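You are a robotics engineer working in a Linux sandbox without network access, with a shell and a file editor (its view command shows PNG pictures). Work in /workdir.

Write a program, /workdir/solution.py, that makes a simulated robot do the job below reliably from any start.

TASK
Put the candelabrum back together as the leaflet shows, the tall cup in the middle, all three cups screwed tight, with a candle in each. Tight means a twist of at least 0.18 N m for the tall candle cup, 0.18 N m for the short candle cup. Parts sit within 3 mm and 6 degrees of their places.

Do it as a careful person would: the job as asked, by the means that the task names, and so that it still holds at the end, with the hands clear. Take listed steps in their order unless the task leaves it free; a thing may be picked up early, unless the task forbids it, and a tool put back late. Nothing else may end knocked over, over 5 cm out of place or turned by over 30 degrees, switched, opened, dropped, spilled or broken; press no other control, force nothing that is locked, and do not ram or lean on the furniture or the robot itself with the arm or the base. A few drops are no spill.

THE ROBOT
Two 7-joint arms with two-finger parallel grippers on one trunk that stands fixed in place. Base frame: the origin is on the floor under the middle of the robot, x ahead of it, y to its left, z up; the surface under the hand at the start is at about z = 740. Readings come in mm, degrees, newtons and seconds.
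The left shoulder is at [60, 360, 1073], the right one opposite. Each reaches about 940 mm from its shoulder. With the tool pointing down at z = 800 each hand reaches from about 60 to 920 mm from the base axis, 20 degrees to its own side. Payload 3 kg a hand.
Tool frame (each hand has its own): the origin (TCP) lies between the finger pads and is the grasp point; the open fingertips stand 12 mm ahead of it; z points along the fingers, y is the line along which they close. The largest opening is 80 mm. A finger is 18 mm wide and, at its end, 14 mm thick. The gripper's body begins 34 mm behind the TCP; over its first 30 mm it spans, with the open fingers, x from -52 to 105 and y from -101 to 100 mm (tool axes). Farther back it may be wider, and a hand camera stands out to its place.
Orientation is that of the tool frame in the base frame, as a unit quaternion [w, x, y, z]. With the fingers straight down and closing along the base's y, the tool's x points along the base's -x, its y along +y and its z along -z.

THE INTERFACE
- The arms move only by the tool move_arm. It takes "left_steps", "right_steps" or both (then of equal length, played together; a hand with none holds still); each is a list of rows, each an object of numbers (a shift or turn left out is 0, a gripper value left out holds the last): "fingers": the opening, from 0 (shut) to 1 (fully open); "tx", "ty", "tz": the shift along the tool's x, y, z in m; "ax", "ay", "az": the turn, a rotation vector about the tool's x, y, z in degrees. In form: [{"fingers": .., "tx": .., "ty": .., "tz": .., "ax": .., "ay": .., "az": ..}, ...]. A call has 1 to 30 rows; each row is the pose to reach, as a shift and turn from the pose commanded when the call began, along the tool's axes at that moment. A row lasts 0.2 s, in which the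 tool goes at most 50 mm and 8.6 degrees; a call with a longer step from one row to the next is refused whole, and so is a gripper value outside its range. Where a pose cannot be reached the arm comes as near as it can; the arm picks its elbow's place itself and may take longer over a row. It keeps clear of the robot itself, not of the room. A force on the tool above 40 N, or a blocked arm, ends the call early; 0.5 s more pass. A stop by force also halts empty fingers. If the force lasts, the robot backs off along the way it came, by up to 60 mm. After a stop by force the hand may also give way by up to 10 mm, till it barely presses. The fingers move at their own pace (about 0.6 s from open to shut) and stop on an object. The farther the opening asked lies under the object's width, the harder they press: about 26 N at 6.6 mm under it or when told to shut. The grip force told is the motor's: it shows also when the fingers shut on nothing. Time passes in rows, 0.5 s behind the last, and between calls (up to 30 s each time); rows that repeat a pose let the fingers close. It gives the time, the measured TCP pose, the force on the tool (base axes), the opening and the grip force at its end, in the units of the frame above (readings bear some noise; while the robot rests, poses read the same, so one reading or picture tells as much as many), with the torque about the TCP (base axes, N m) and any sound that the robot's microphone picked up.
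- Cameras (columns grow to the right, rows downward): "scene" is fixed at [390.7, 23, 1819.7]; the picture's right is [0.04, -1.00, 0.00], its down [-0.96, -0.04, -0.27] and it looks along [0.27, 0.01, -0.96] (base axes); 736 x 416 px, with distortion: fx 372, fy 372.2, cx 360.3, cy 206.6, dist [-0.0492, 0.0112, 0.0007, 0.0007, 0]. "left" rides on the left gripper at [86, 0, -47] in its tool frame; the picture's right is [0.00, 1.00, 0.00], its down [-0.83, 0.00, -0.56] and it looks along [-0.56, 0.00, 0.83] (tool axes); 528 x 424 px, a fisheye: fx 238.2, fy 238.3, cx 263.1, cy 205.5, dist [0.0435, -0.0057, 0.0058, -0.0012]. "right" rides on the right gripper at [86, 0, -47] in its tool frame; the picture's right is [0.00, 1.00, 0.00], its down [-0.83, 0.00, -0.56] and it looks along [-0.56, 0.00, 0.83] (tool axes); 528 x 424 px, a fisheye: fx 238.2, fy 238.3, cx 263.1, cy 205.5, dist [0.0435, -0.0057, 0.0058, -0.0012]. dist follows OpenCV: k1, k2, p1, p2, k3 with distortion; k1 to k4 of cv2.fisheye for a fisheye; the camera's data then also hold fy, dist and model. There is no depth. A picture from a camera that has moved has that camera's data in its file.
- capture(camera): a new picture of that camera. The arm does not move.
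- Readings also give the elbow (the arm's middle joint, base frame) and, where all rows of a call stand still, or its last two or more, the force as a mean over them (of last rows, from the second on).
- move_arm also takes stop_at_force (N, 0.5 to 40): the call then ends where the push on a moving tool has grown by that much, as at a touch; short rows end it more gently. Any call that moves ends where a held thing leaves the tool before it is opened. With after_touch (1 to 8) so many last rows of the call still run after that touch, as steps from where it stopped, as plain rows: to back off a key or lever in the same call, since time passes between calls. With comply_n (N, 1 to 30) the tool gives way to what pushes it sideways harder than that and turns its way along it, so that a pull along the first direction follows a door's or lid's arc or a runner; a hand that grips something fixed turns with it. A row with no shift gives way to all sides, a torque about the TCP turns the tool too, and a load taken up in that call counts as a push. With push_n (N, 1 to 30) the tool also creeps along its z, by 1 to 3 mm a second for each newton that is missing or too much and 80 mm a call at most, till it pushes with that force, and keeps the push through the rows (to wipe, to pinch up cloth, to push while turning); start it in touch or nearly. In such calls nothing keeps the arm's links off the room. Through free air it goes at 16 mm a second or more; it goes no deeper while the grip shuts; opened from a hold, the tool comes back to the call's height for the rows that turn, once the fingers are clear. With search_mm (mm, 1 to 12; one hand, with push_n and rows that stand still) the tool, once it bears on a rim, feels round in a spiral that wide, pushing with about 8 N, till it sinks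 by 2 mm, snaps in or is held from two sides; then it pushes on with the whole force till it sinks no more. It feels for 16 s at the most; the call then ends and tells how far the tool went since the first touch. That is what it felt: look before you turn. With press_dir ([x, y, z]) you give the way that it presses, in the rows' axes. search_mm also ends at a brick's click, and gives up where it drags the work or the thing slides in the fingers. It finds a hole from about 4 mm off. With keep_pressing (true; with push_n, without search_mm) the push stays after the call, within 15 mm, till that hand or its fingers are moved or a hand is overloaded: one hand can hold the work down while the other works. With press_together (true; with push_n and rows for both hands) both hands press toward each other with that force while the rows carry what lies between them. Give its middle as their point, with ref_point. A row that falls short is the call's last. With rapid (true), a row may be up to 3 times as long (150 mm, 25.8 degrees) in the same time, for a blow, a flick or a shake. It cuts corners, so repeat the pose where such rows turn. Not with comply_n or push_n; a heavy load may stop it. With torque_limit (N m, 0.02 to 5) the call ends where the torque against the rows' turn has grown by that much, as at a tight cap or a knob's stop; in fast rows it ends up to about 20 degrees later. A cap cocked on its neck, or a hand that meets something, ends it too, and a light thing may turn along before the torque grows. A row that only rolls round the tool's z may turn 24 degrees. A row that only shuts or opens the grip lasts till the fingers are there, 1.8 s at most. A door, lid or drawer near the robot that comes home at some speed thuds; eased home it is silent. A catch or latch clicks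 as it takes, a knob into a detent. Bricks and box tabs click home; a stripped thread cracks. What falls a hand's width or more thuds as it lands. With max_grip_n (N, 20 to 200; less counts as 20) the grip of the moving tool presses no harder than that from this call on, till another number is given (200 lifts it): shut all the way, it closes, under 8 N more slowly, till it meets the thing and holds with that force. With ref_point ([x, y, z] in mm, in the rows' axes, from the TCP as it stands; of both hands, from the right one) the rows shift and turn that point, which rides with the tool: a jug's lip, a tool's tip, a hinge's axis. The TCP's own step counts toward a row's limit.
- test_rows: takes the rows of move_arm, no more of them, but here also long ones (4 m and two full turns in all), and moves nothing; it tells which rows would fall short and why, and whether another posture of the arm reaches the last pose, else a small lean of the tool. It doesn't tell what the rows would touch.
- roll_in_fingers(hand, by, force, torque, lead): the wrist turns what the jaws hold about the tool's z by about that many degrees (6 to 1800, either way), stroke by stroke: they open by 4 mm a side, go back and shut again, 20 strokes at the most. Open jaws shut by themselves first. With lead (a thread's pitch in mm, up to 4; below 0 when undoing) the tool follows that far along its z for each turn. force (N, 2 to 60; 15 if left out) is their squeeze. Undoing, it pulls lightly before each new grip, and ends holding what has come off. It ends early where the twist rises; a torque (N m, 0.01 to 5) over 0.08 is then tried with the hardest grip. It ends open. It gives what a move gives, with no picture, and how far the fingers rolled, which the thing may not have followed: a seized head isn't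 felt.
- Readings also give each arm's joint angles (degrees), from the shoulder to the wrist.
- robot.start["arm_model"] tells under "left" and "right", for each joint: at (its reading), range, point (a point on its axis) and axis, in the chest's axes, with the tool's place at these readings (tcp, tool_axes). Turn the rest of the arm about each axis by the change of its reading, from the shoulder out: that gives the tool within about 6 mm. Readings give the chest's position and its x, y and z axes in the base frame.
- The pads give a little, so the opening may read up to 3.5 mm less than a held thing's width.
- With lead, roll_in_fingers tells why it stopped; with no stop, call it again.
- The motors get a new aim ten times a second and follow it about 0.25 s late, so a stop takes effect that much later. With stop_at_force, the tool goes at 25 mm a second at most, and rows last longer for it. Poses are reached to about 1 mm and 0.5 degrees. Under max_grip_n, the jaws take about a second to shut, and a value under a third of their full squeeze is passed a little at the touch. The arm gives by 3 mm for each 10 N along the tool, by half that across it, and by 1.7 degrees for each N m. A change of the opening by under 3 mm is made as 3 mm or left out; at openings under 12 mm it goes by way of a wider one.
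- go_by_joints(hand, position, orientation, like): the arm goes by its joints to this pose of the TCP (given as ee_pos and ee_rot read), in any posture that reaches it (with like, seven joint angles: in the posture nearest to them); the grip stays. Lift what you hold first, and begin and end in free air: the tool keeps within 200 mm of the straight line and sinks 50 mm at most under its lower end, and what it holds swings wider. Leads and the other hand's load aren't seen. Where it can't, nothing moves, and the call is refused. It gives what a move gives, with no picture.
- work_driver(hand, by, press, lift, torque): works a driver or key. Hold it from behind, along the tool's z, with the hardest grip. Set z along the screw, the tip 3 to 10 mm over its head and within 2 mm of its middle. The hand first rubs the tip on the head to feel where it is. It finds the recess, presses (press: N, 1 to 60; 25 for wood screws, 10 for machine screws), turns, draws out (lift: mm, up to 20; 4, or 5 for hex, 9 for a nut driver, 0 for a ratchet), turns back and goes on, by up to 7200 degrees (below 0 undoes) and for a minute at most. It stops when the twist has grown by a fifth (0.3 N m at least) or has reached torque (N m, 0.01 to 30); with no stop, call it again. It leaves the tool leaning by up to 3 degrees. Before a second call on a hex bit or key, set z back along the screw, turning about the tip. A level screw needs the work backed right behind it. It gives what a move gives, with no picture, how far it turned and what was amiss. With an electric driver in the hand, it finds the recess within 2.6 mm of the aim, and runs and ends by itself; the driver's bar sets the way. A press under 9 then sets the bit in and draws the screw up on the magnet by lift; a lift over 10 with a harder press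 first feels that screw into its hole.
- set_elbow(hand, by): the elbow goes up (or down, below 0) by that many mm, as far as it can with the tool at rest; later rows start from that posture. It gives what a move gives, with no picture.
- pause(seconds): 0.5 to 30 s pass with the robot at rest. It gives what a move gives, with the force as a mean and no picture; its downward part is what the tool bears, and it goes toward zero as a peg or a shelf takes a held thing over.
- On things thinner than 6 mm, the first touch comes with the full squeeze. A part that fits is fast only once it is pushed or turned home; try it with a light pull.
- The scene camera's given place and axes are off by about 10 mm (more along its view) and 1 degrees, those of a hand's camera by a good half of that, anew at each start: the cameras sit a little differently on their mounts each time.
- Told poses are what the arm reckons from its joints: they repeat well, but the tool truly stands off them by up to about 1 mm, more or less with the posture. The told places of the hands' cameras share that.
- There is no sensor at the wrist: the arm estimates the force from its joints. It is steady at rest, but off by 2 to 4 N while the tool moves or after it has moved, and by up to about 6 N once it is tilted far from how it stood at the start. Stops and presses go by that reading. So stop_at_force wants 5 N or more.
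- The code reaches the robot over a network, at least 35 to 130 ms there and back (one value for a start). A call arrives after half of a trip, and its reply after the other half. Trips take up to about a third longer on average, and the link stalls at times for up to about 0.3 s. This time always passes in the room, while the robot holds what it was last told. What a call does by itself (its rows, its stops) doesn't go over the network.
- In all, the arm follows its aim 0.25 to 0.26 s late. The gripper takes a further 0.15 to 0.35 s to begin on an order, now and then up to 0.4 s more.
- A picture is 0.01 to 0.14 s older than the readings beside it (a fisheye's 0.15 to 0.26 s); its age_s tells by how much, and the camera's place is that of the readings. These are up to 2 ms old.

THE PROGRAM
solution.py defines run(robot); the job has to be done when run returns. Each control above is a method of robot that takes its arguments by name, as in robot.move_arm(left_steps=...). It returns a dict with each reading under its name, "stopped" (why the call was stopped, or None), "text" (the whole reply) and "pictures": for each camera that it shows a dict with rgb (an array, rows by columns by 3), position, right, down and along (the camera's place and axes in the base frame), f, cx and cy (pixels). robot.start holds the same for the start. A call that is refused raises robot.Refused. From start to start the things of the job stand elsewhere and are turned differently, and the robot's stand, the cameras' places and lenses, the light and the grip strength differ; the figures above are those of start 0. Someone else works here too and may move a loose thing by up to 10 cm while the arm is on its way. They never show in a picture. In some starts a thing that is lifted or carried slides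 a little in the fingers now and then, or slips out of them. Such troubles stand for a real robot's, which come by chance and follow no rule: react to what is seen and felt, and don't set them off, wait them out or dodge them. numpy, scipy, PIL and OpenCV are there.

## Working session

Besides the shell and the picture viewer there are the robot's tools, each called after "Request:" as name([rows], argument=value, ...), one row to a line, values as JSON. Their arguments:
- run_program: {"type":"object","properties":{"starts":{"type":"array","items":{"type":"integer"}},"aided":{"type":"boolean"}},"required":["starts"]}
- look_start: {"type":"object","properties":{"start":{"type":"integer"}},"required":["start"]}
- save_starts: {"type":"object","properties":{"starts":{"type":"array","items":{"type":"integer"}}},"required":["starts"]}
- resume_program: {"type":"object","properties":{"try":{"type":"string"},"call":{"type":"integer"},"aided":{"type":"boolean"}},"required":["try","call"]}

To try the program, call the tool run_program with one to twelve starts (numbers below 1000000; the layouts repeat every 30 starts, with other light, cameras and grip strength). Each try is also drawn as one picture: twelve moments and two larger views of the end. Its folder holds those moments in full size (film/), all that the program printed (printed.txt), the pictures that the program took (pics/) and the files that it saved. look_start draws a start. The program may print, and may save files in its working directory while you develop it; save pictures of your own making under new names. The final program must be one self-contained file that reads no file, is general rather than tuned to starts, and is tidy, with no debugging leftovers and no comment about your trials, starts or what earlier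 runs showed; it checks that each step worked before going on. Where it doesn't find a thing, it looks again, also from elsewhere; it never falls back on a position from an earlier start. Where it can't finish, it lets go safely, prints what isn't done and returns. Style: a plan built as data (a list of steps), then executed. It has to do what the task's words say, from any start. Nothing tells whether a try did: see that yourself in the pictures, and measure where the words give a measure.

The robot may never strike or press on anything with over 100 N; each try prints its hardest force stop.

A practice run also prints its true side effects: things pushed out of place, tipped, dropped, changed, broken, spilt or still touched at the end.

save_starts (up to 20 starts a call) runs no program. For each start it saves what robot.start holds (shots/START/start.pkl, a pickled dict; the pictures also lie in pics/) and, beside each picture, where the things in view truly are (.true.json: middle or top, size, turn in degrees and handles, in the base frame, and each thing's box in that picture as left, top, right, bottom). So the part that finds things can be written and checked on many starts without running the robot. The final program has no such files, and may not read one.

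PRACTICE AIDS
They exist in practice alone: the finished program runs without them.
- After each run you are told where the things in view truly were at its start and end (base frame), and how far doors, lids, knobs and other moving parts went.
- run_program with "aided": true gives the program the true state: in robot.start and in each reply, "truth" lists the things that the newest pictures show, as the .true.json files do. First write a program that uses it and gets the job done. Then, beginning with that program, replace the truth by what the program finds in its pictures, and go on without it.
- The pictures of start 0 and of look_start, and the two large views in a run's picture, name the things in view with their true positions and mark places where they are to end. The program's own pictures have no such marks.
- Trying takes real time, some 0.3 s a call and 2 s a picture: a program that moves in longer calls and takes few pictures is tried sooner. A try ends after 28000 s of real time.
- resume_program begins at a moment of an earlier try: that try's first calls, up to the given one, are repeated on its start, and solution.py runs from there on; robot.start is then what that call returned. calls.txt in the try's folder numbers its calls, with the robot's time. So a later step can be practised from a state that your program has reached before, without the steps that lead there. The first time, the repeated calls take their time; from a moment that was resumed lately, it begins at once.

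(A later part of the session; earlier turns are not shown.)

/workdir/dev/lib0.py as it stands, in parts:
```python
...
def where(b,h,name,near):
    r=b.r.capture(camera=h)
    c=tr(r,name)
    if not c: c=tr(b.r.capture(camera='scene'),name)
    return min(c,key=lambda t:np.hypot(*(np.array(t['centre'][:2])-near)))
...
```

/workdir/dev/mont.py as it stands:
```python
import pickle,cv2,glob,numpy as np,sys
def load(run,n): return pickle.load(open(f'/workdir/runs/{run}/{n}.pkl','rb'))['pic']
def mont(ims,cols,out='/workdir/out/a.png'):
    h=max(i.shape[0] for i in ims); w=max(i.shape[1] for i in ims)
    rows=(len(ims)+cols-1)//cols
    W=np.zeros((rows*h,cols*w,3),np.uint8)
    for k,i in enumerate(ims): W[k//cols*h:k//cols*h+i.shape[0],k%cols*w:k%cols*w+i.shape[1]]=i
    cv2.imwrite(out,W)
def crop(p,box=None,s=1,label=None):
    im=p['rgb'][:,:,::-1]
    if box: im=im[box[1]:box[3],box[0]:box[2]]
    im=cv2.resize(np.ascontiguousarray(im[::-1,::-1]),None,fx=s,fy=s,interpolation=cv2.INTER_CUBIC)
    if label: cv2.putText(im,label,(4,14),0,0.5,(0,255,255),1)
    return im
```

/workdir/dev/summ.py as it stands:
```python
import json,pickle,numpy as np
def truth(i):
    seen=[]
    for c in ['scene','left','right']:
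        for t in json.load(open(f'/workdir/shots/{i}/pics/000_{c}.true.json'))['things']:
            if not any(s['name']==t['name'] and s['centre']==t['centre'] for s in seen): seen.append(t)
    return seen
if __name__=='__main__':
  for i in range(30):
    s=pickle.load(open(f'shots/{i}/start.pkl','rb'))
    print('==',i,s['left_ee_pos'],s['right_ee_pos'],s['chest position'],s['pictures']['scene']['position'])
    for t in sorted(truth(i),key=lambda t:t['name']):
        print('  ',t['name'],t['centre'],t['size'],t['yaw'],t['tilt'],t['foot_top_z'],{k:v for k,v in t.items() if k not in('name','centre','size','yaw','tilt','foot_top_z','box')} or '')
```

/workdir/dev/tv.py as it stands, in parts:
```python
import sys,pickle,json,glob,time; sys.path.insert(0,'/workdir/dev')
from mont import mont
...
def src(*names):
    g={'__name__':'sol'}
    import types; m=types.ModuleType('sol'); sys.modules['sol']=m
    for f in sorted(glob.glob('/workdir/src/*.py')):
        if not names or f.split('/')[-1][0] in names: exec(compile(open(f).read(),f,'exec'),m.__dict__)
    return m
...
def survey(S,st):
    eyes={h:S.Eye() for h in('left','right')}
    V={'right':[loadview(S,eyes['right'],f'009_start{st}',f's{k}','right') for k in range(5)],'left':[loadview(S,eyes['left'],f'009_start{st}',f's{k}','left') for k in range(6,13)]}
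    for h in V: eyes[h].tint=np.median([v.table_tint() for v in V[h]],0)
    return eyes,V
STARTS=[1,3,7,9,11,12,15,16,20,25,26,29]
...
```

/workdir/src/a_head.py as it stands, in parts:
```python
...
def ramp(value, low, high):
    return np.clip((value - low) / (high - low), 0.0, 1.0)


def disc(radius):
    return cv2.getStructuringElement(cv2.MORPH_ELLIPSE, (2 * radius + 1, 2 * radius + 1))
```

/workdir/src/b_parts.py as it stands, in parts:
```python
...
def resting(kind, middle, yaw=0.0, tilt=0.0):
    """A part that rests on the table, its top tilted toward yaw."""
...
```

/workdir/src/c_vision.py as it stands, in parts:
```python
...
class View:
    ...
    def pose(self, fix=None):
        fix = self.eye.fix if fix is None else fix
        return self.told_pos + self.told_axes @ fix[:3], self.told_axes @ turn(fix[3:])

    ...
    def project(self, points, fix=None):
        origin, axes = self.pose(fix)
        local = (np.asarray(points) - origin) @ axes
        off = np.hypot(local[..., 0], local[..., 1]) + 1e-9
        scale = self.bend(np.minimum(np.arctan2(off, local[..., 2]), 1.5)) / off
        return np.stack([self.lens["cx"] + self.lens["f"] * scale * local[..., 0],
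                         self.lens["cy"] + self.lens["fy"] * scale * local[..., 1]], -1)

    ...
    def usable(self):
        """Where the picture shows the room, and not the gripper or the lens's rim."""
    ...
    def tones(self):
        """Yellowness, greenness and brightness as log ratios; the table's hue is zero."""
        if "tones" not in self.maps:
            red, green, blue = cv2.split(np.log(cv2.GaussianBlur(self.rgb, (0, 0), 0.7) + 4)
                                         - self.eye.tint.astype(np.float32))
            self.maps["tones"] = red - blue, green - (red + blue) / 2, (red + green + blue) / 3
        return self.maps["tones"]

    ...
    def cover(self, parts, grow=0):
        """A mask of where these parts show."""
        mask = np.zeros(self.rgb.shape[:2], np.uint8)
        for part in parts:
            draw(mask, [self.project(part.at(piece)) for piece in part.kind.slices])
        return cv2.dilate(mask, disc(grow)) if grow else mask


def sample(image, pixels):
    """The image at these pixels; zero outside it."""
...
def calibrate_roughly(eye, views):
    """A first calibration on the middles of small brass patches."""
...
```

View /workdir/out/a.png

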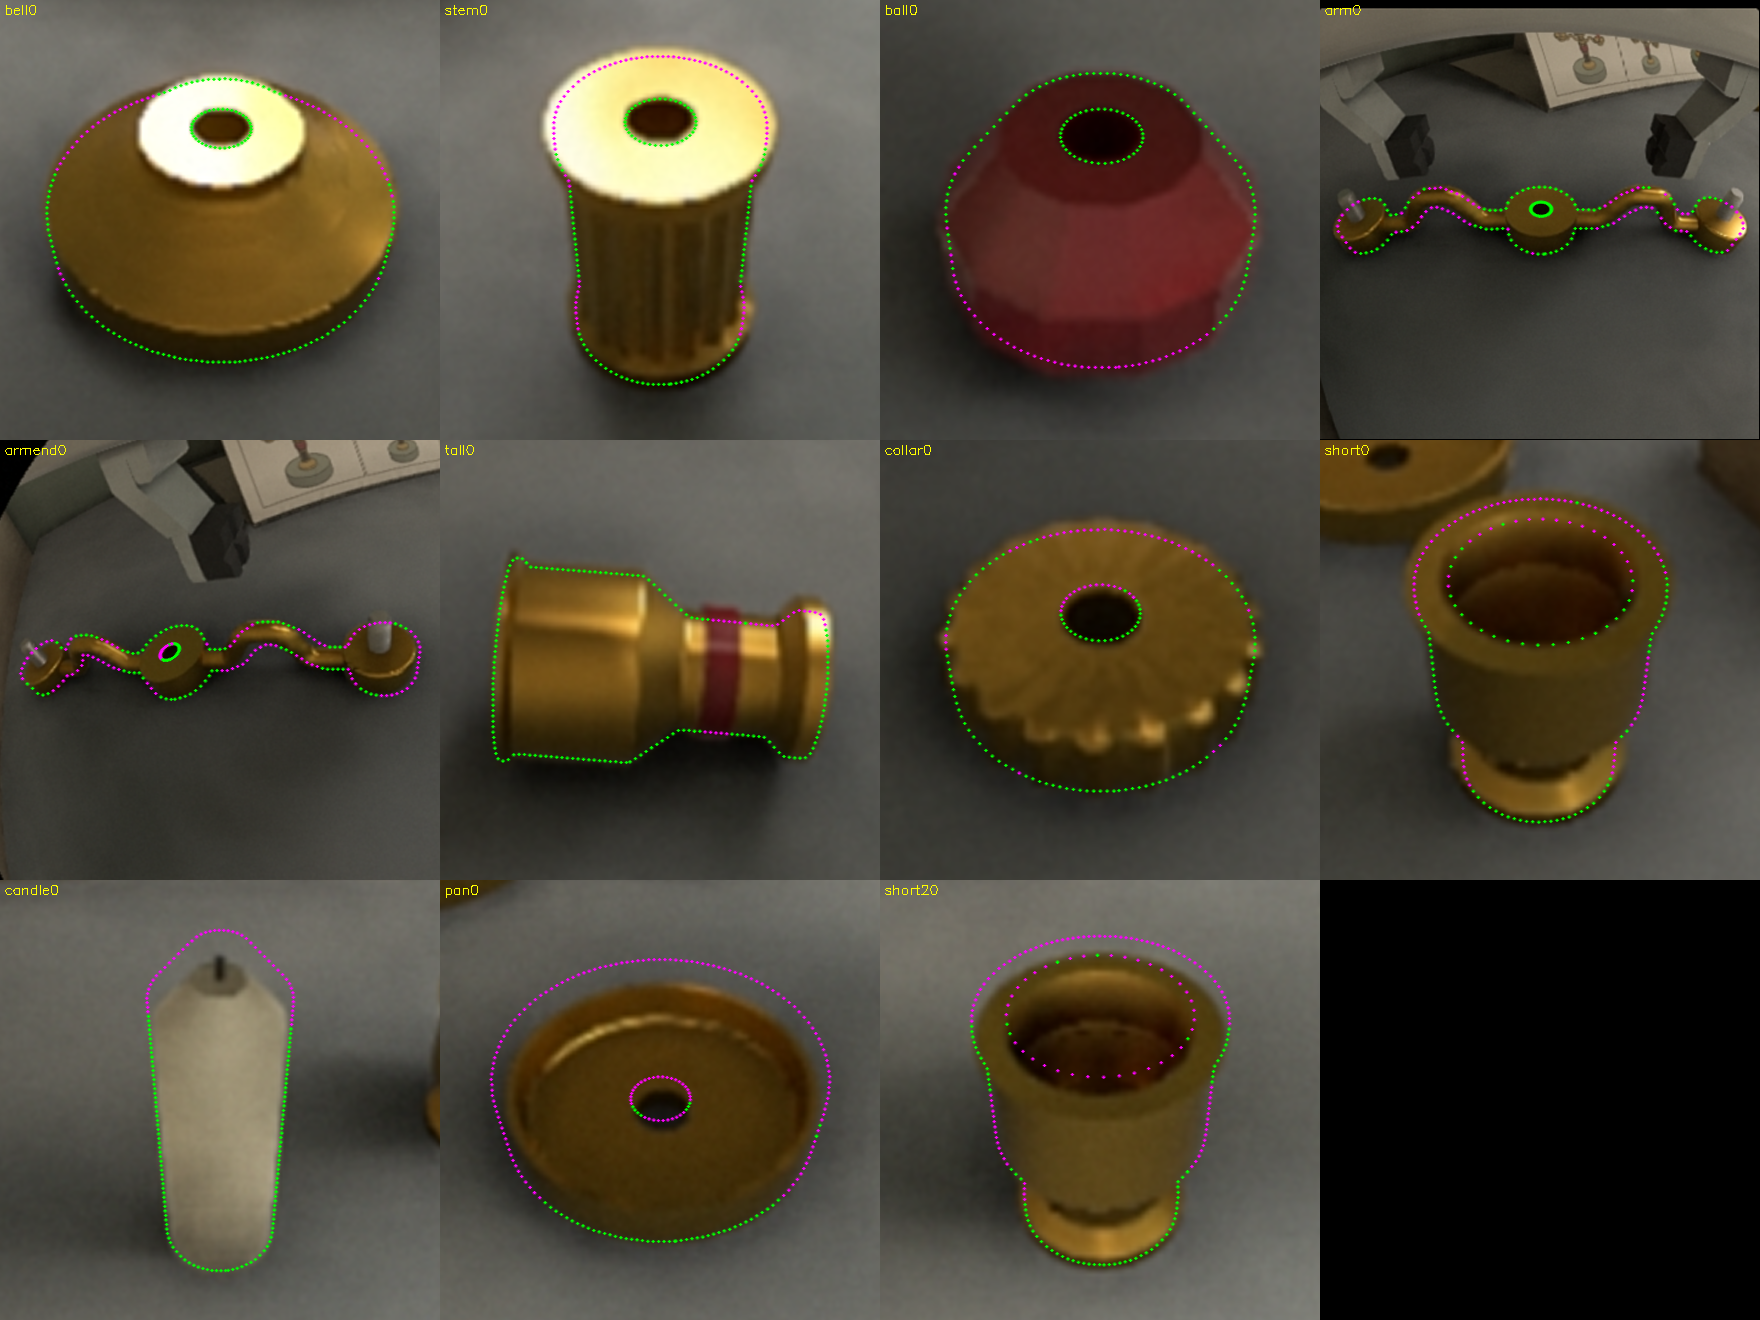

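```bash
cd /workdir; cat runs/009_start1/printed.txt | head -16;  cat runs/009_start25/printed.txt | head -16; cat > dev/t3.py <<'E'
import sys; sys.path.insert(0,'/workdir/dev')
from tv import *
S=src()
ims=[]
G=np.dstack([*np.meshgrid(np.arange(1150,200,-2.5),np.arange(800,-560,-2.5),indexing='ij')]); G=np.dstack([G,np.full(G.shape[:2],740.)])
for st in STARTS:
    eyes,V=survey(S,st)
    for h in V: S.calibrate_roughly(eyes[h],V[h])
    acc=np.zeros(G.shape); best=np.zeros(G.shape[:2])
    for v in V['left']+V['right']:
        px=v.project(G); ok=S.sample(v.usable(),px)>0
        w=ok/np.linalg.norm(G-v.pose()[0],axis=2)
        c=S.sample(v.rgb*np.exp(-v.eye.tint).astype(np.float32),px)
        m=w>best; acc[m]=c[m]; best[m]=w[m]
    im=np.ascontiguousarray(acc[...,::-1].clip(0,255).astype(np.uint8)); cv2.putText(im,str(st),(4,14),0,0.5,(0,255,255),1)
    ims.append(im)
mont(ims,3)
E
python dev/t3.py
```

```text
wall 09:52:22
0 [-0.8 -0.3  0.3] [17.7, -8.0, 8.1, 131.7, 9.8, 74.4, 21.4] None
1 [-0.1  0.   0.1] [19.9, 2.2, 10.5, 120.7, -12.7, 67.5, -43.9] None
2 [-0.1 -0.2  0.2] [13.6, 29.9, 6.2, 81.8, -12.3, 73.8, -57.1] None
3 [-0.4  0.2 -0.3] [20.1, 32.0, -1.5, 77.3, 3.9, 80.2, 17.9] None
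4 [-0.1  0.4 -0.2] [27.4, 14.6, -5.8, 106.2, 18.9, 60.1, 82.5] None
5 [ 0.   0.3 -0.5] [15.5, -41.4, -22.1, 149.6, -15.1, 70.0, 3.8] None
6 [-0.3  0.   0.1] [-2.1, -14.1, 2.0, 137.9, 0.6, 76.2, -0.6] None
7 [-0.6 -0.2  0.3] [8.6, -12.5, 4.0, 138.6, -15.4, 59.4, -64.2] None
8 [0.  0.3 0.1] [4.7, 23.0, 1.4, 92.8, -11.3, 66.8, -74.4] None
9 [-0.1  0.   0.2] [5.5, 28.3, -9.1, 83.4, 3.8, 78.4, -4.0] None
10 [-0.6 -0.2 -0.1] [15.3, 27.4, -15.7, 87.3, 18.3, 69.0, 74.2] None
11 [ 0.8 -0.4  0.2] [20.0, -10.1, -13.2, 136.6, 15.4, 55.1, 78.2] None
12 [ 0.5 -0.5 -0.1] [24.6, 22.3, -9.2, 92.7, 6.4, 75.2, 13.5] None
real 69.47853827476501 09:53:32
wall 09:50:28
0 [-0.4  0.2  0.6] [16.7, -7.8, 8.9, 131.4, 10.0, 74.7, 20.9] None
1 [-0.2  0.4  0.2] [19.1, 2.3, 11.3, 120.6, -12.6, 67.6, -43.7] None
2 [ 0.4 -0.6 -0.2] [13.0, 30.2, 6.9, 81.2, -12.7, 74.3, -56.9] None
3 [-0.3 -0.4  0.7] [19.5, 31.6, -0.8, 77.8, 3.7, 79.7, 17.9] None
4 [0.7 0.1 0.1] [26.7, 14.7, -5.1, 105.9, 18.9, 60.4, 82.4] None
5 [-0.3  0.6 -0.4] [14.7, -41.0, -21.3, 149.5, -14.6, 70.2, 3.3] None
6 [-0.8 -0.1 -0.4] [-1.6, -14.2, 1.7, 138.1, 0.1, 76.0, -0.3] None
7 [ 0.4 -0.3 -0.2] [8.9, -12.2, 3.7, 138.2, -15.7, 59.6, -63.9] None
8 [ 0.1  0.7 -0.8] [5.0, 23.0, 1.1, 93.0, -11.1, 66.6, -74.3] None
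9 [ 0.1  0.6 -0.5] [5.7, 28.3, -9.4, 83.5, 4.1, 78.4, -3.7] None
10 [-0.2  1.2  0.1] [15.4, 27.4, -16.1, 87.3, 18.5, 69.0, 74.1] None
11 [1.2 0.4 0. ] [20.4, -10.0, -13.7, 136.5, 15.5, 55.2, 77.9] None
12 [ 0.6  1.3 -0.3] [25.3, 22.0, -10.3, 93.3, 6.9, 74.6, 13.2] None
real 80.125736951828 09:51:48
```

View /workdir/out/a.png

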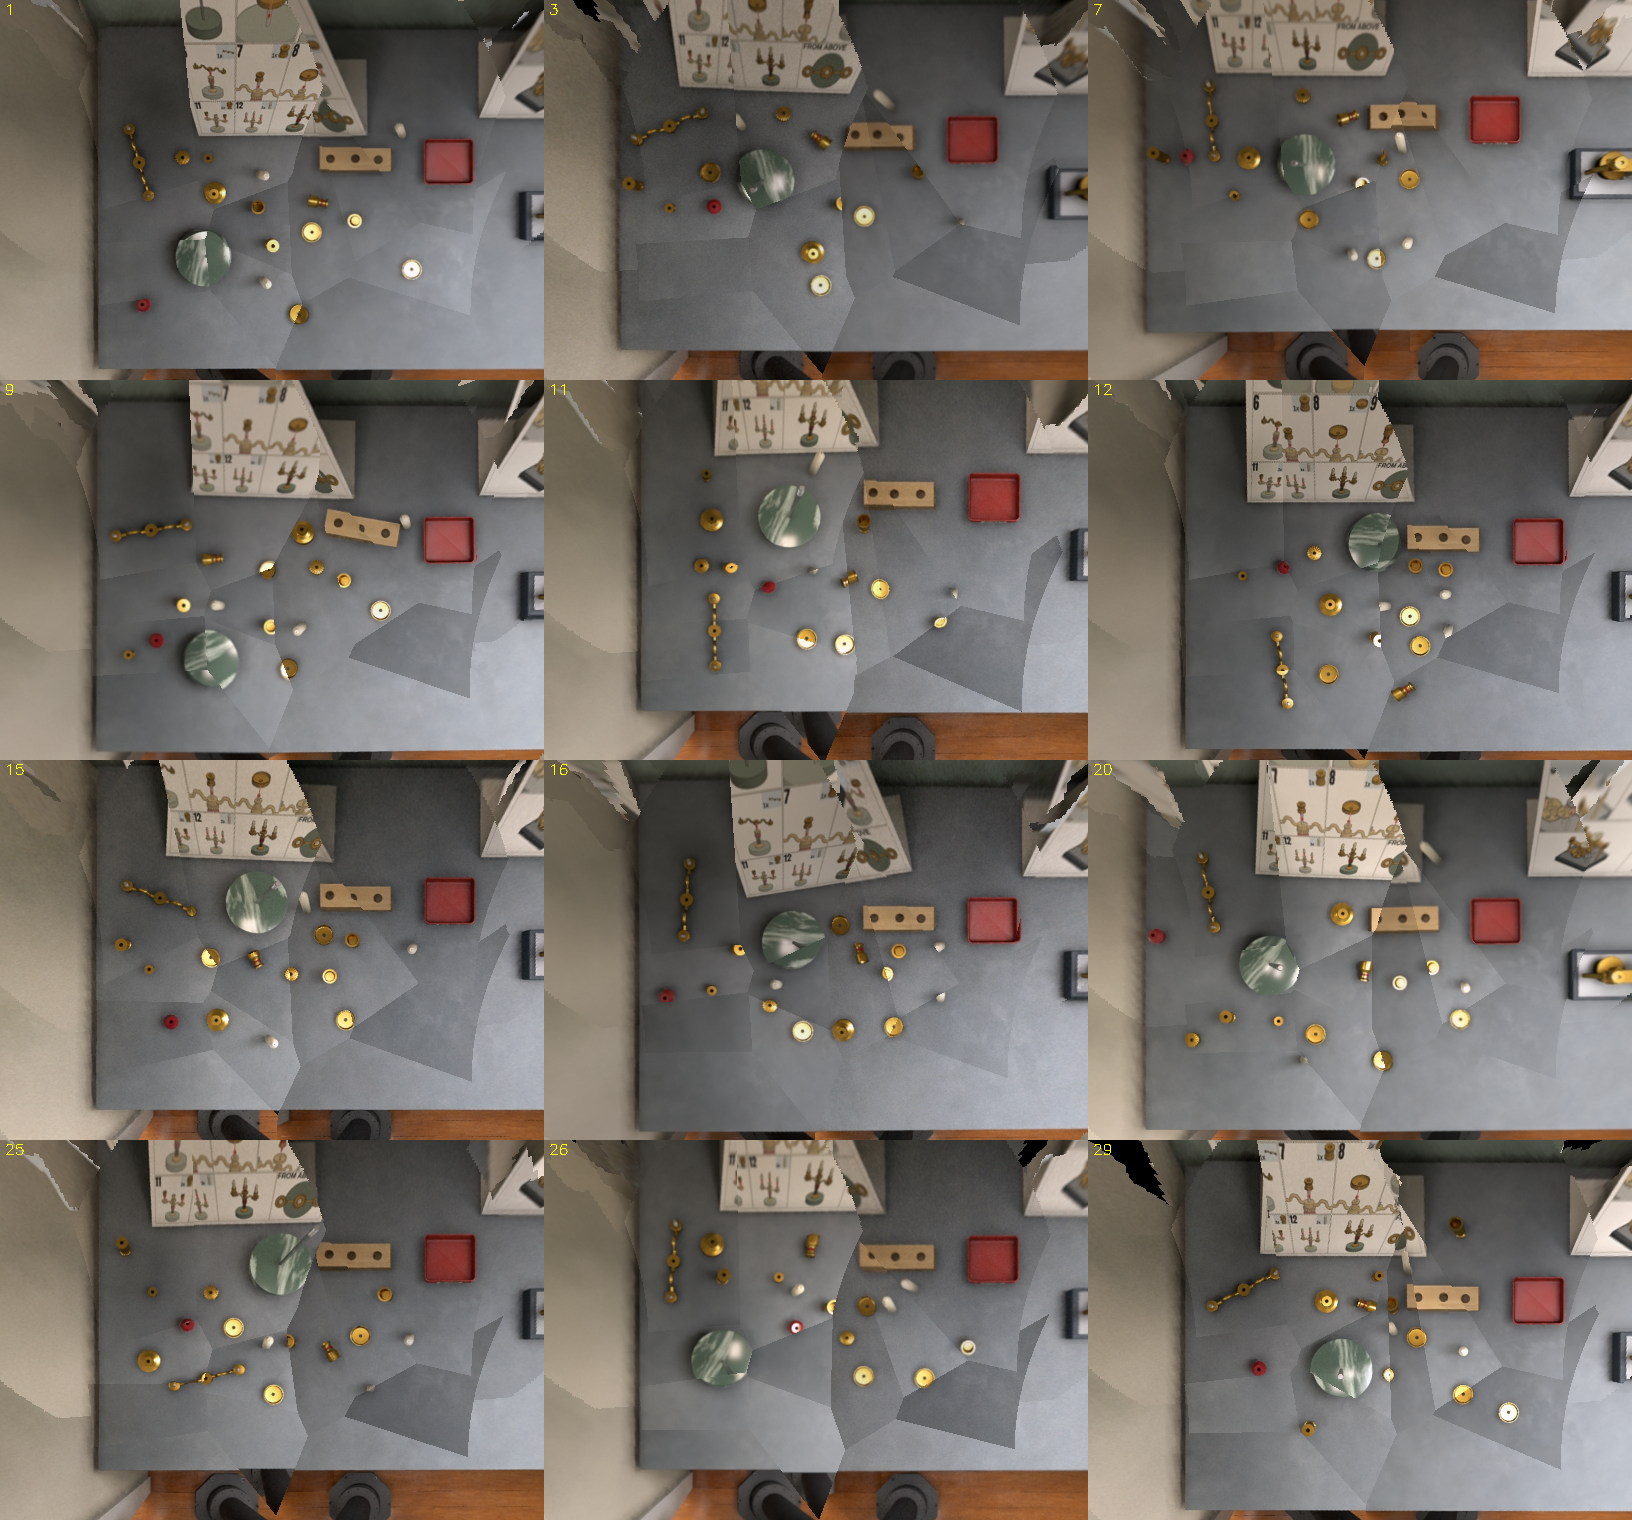

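```bash
cd /workdir; python - <<'E'
import sys; sys.path.insert(0,'dev')
from mont import *
ims=[crop(load('004_start0',f'hand{k}'),None,1.6) for k in range(3)]+[crop(load('007_start0',f'r{k}'),None,1.6) for k in range(3)]
mont(ims,2)
for k in range(3): print({a:b for a,b in load('004_start0',f'hand{k}').items() if a in('position','along','right')})
E
cat runs/004_start0/calls.txt | tail -12 | cut -c1-250; tail -12 runs/004_start0/printed.txt | cut -c1-250
```

```text
{'position': array([ 501. , -221.6, 1055.8]), 'right': array([-1.0e+00, -4.7e-03, -5.0e-04]), 'along': array([-0.0045,  0.9945, -0.1044])}
{'position': array([ 500.5, -221.7, 1055.4]), 'right': array([-1.    , -0.0011,  0.0012]), 'along': array([-0.0012,  0.9945, -0.1044])}
{'position': array([ 500.4, -221.7, 1055.5]), 'right': array([-1.    , -0.0011,  0.0011]), 'along': array([-0.0012,  0.9945, -0.1044])}
52 68.2 s move_arm
53 69.9 s move_arm
54 70.9 s move_arm
55 71.0 s capture
56 71.9 s move_arm
57 73.1 s move_arm
58 74.2 s move_arm
59 74.3 s capture
60 75.5 s move_arm
61 76.8 s move_arm
62 78.0 s move_arm
63 78.0 s capture
```

View /workdir/out/a.png

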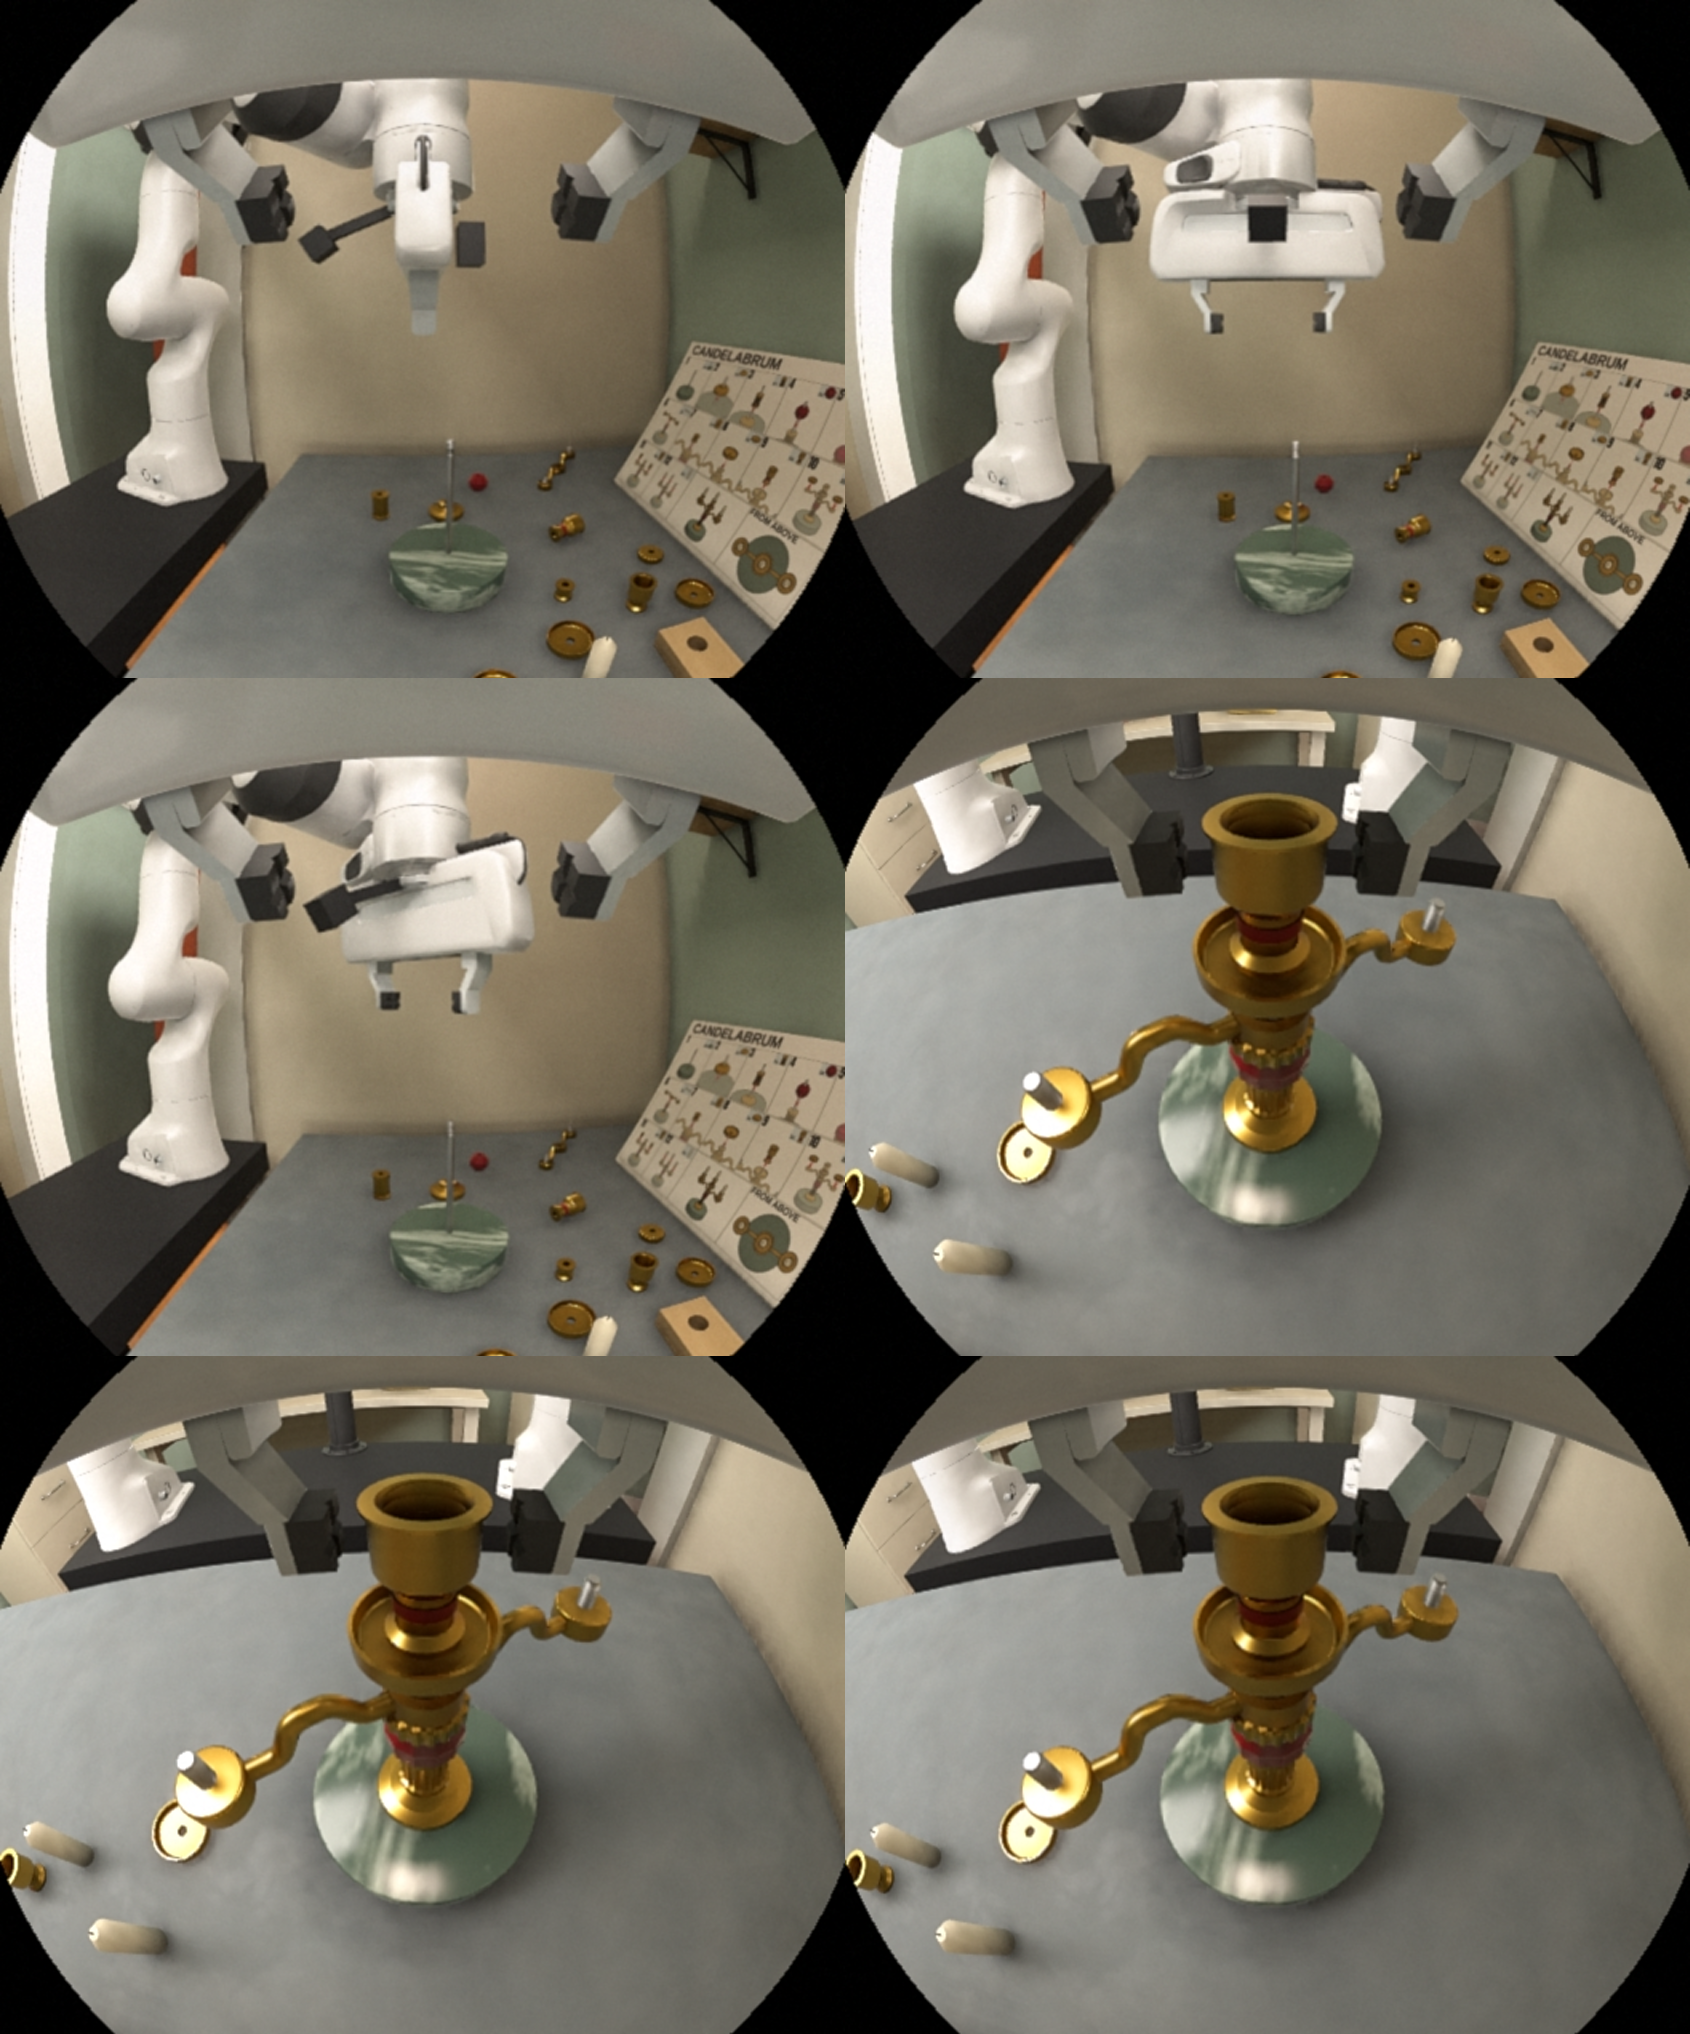

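```bash
cd /workdir; cat > src/d_room.py <<'E'
# ---------------------------------------------------------------- the room

class Room:
    """What stands on and around the table besides the parts, as maps of the distance to it."""
    CELL, CORNER, SIZE = 2.5, np.array([200.0, -600.0]), (400, 580)
    LOW_HEIGHT = 32.0           # of racks and trays
    LEAN = 0.42                 # how far a propped-up leaflet recedes for each mm of height

    def __init__(self, views, parts):
        x, y = np.indices(self.SIZE) * self.CELL + self.CORNER[:, None, None]
        cells = np.dstack([x, y, np.full(self.SIZE, TABLE)])
        seen, bare, bright = np.zeros((3, *self.SIZE))
        for view in views:
            yellow, green, _ = (cv2.GaussianBlur(tone, (0, 0), 1.0) for tone in view.tones())
            pixels = view.project(cells)
            rays = cells - view.pose()[0]
            steep = ramp(-rays[..., 2] / np.linalg.norm(rays, axis=2), 0.35, 0.7)
            weight = steep * sample(view.usable() & (1 - view.cover(parts, 3)), pixels)
            seen += weight
            bare += weight * ((sample(yellow, pixels) < 0.19) & (np.abs(sample(green, pixels)) < 0.06))
            bright += weight * (sample(yellow, pixels) > 0.5)
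        under = np.zeros(self.SIZE, bool)
        for cx, cy, radius, _ in np.vstack([columns(part) for part in parts]):
            under |= np.hypot(x - cx, y - cy) < radius + 4
        labels, _ = ndimage.label(opened((bare > 0.3 * seen) | under, 2))
        table = labels == np.bincount(labels[labels > 0]).argmax()
        coloured = cv2.dilate(opened(~table & (bright > 0.6 * seen), 3).astype(np.uint8), disc(4)) > 0
        labels, _ = ndimage.label(opened(~table & ~coloured, 5) & (x > 370))
        large = np.bincount(labels.ravel()) * self.CELL ** 2 > 120 ** 2
        tall = ndimage.binary_fill_holes(large[labels] & (labels > 0))
        self.wall = float(np.median(np.where(table, y, 0).max(1)[(x[:, 0] > 420) & (x[:, 0] < 800)]))
        self.masks = opened(~table & ~tall, 2) & (x > 370), tall & (y < self.wall - 25), ~table
        self.low, self.leaning, self.edge = (
            ndimage.distance_transform_edt(~mask).astype(np.float32) * self.CELL for mask in self.masks)

    def lookup(self, distances, points):
        index = np.round((points[..., :2] - self.CORNER) / self.CELL).astype(int)
        return distances[index[..., 0].clip(0, self.SIZE[0] - 1), index[..., 1].clip(0, self.SIZE[1] - 1)]

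    def distance(self, points):
        height = points[..., 2] - TABLE
        low = np.hypot(self.lookup(self.low, points), (height - self.LOW_HEIGHT).clip(0))
        drawn_back = points - self.LEAN * height[..., None] * np.array([1.0, 0.0, 0.0])
        return np.minimum(np.minimum(low, 0.9 * self.lookup(self.leaning, drawn_back)),
                          self.wall - points[..., 1])


def opened(mask, radius):
    return cv2.morphologyEx(mask.astype(np.uint8), cv2.MORPH_OPEN, disc(radius)) > 0


def columns(part):
    """Upright cylinders (x, y, radius, top) that enclose the part."""
    kind = part.kind
    if abs(part.rot[2, 2]) < 0.9 and not kind.extra:
        heights = np.linspace(0.3 * kind.radius, kind.height - 0.3 * kind.radius, 6)
        spine = part.at(heights[:, None] * UP)
        return np.c_[spine[:, :2], np.full(6, kind.radius + 1), spine[:, 2] + kind.radius]
    found = []
    for piece in kind.slices:
        points = part.at(piece)
        middle = points[:, :2].mean(0)
        found.append([*middle, np.linalg.norm(points[:, :2] - middle, axis=1).max(), points[:, 2].max()])
    return np.array(found)


E
cat > dev/t4.py <<'E'
import sys; sys.path.insert(0,'/workdir/dev')
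from tv import *
S=src()
ims=[]
for st in STARTS:
    eyes,V=survey(S,st)
    for h in V: S.calibrate_roughly(eyes[h],V[h])
    parts=true_parts(S,truth(st))
    t0=time.time(); R=S.Room(V['left']+V['right'],parts); print(st,R.wall,time.time()-t0)
    im=np.full(R.SIZE+(3,),200,np.uint8); im[R.masks[2]]=(90,90,90); im[R.masks[0]]=(0,160,255); im[R.masks[1]]=(255,100,0)
    im[:,int((R.wall+600)/2.5)]=(0,0,255)
    for p in parts:
        for x,y,r,_ in S.columns(p): cv2.circle(im,(int((y+600)/2.5),int((x-200)/2.5)),int(r/2.5),(0,120,0),1)
    im=np.ascontiguousarray(im[::-1,::-1]); cv2.putText(im,str(st),(4,14),0,0.5,(0,255,255),1)
    ims.append(im)
mont(ims,3)
E
cat >> dev/tv.py <<'E'
def true_parts(S,T):
    K={k.name:k for k in S.INVENTORY}; K['dinner candle']=S.CANDLE
    out=[]
    for t in T:
        k=K.get(t['name'])
        if k: out.append(S.resting(k,t['centre'],t['yaw']+(180 if t['tilt']>45 else 0),85 if t['tilt']>45 else 0))
    return out
E
python dev/t4.py
```

```text
1 557.5 0.8825192451477051
3 612.5 0.8670611381530762
7 655.0 0.9134187698364258
9 567.5 0.8138034343719482
11 562.5 0.8275952339172363
12 562.5 0.8300879001617432
15 562.5 0.8835139274597168
16 570.0 0.9099020957946777
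20 657.5 0.8706357479095459
25 557.5 0.9142775535583496
26 565.0 0.8922863006591797
29 560.0 0.9216213226318359
```

View /workdir/out/a.png

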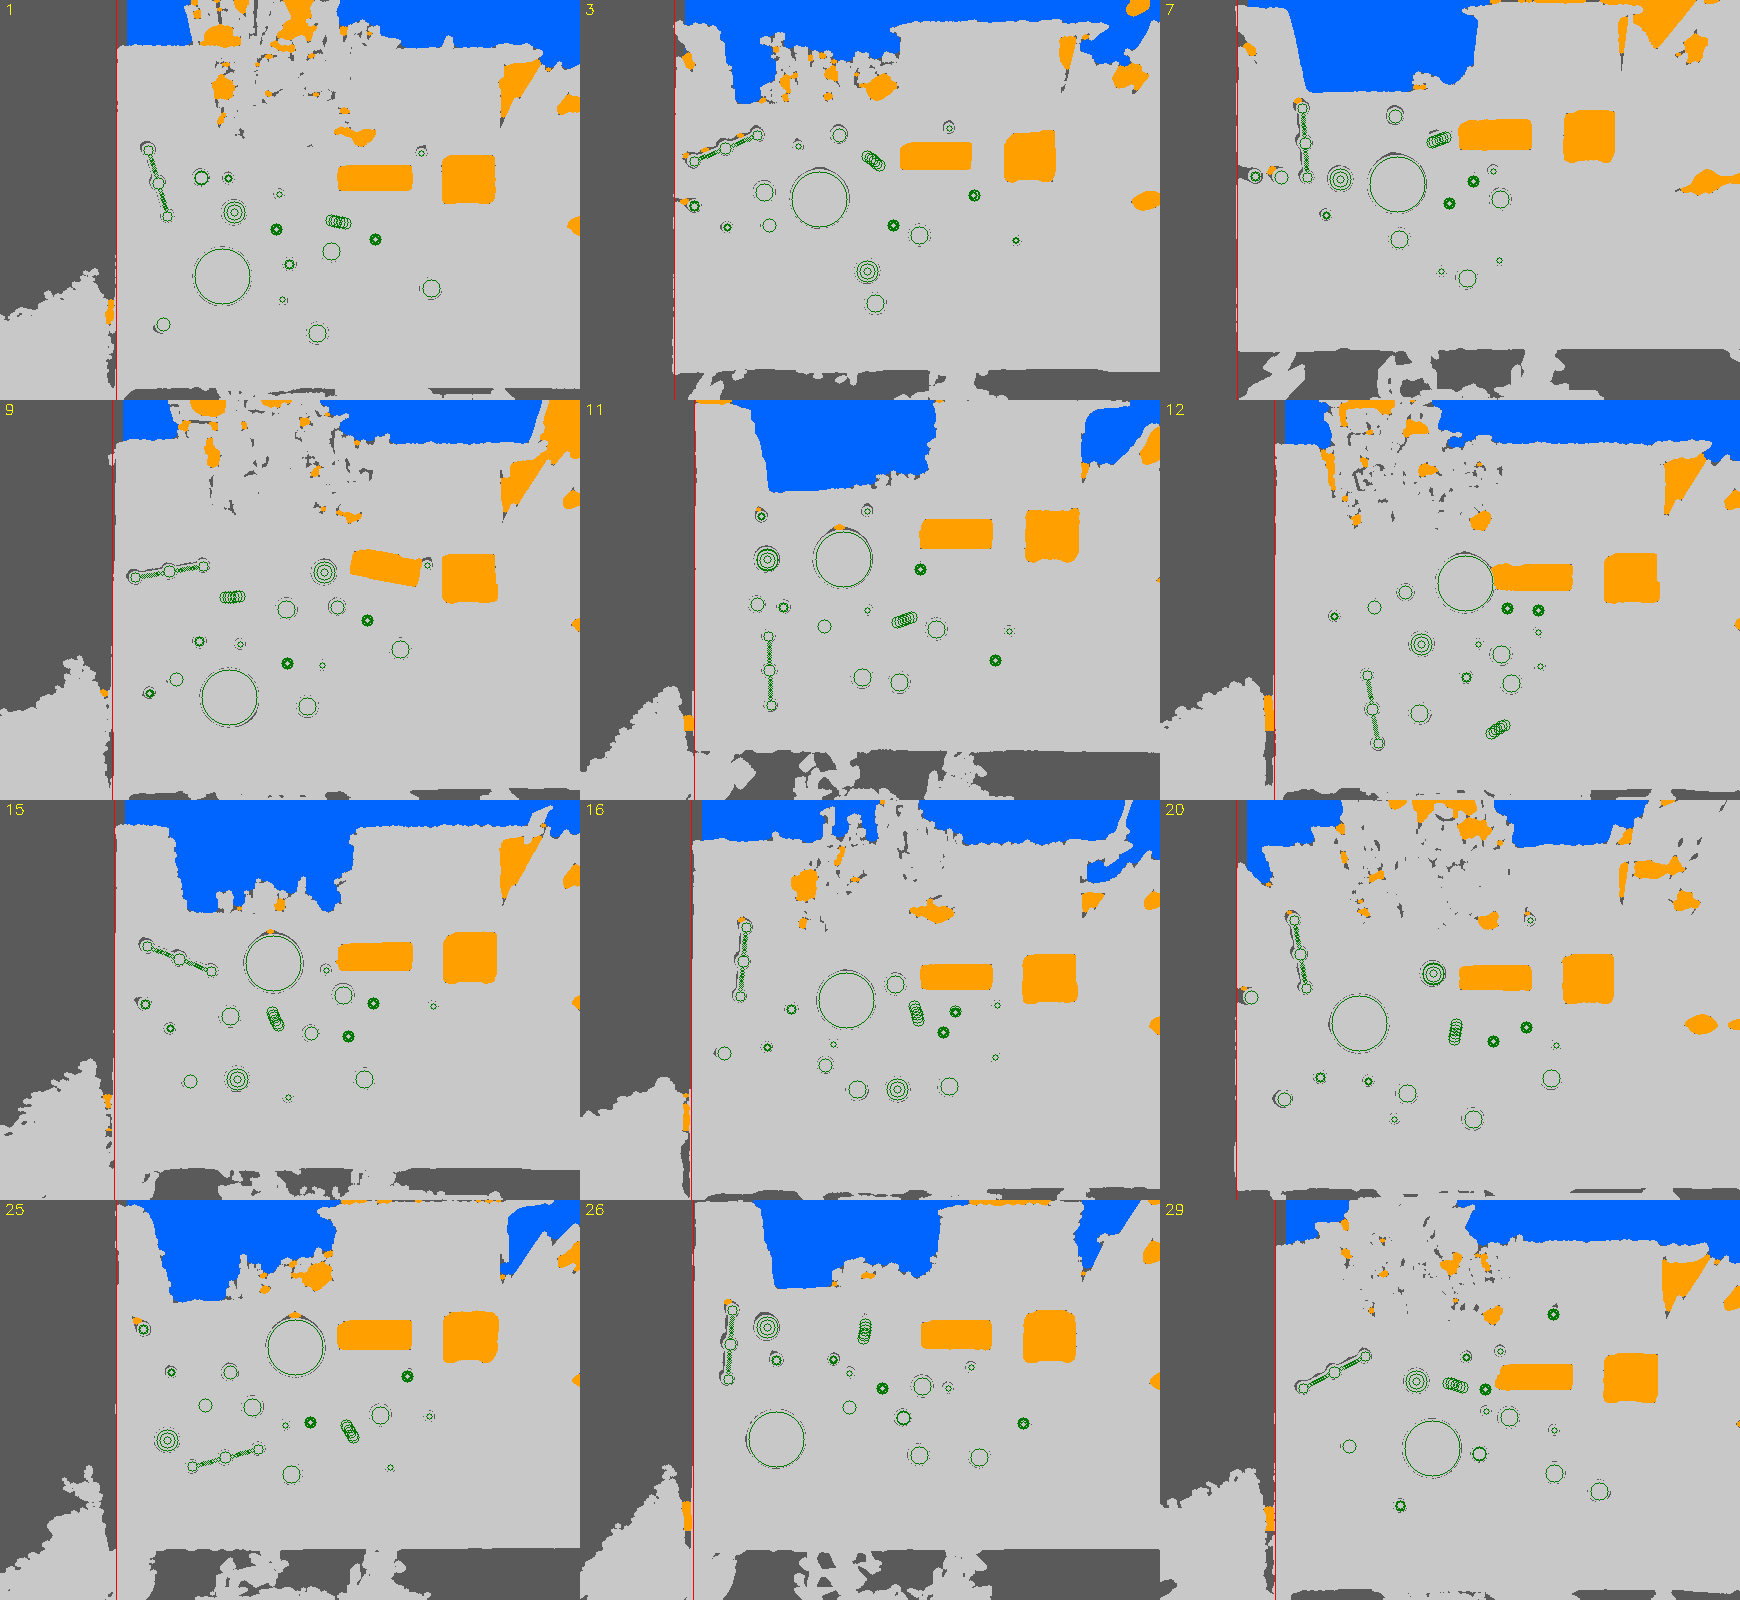

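```bash
cd /workdir; cat > dev/t5.py <<'E'
import sys; sys.path.insert(0,'/workdir/dev')
from tv import *
S=src()
ims=[]
x,y=np.indices((400,580))*2.5+np.array([200,-600.])[:,None,None]
cells=np.dstack([x,y,np.full(x.shape,740.)])
for st in [1,9,12,16,20,29]:
    eyes,V=survey(S,st)
    for h in V: S.calibrate_roughly(eyes[h],V[h])
    parts=true_parts(S,truth(st))
    W=0;A=0
    for view in V['left']+V['right']:
        px=view.project(cells); rays=cells-view.pose()[0]
        w=S.ramp(-rays[...,2]/np.linalg.norm(rays,axis=2),0.35,0.7)*S.sample(view.usable()&(1-view.cover(parts,3)),px)
        t=np.dstack([S.sample(k,px) for k in view.tones()])
        W=W+w; A=A+w[...,None]*t
    A/=W[...,None]+1e-6
    for k,(lo,hi) in((0,(-0.1,0.4)),(1,(-0.1,0.1)),(2,(3.5,5.5))):
        im=cv2.applyColorMap((S.ramp(A[::-1,::-1,k],lo,hi)*255).astype(np.uint8),cv2.COLORMAP_TURBO); cv2.putText(im,str(st),(4,14),0,0.5,(0,255,255),1); ims.append(cv2.resize(im,None,fx=.8,fy=.8))
mont(ims,3)
E
python dev/t5.py
```

```text
(no output)
```

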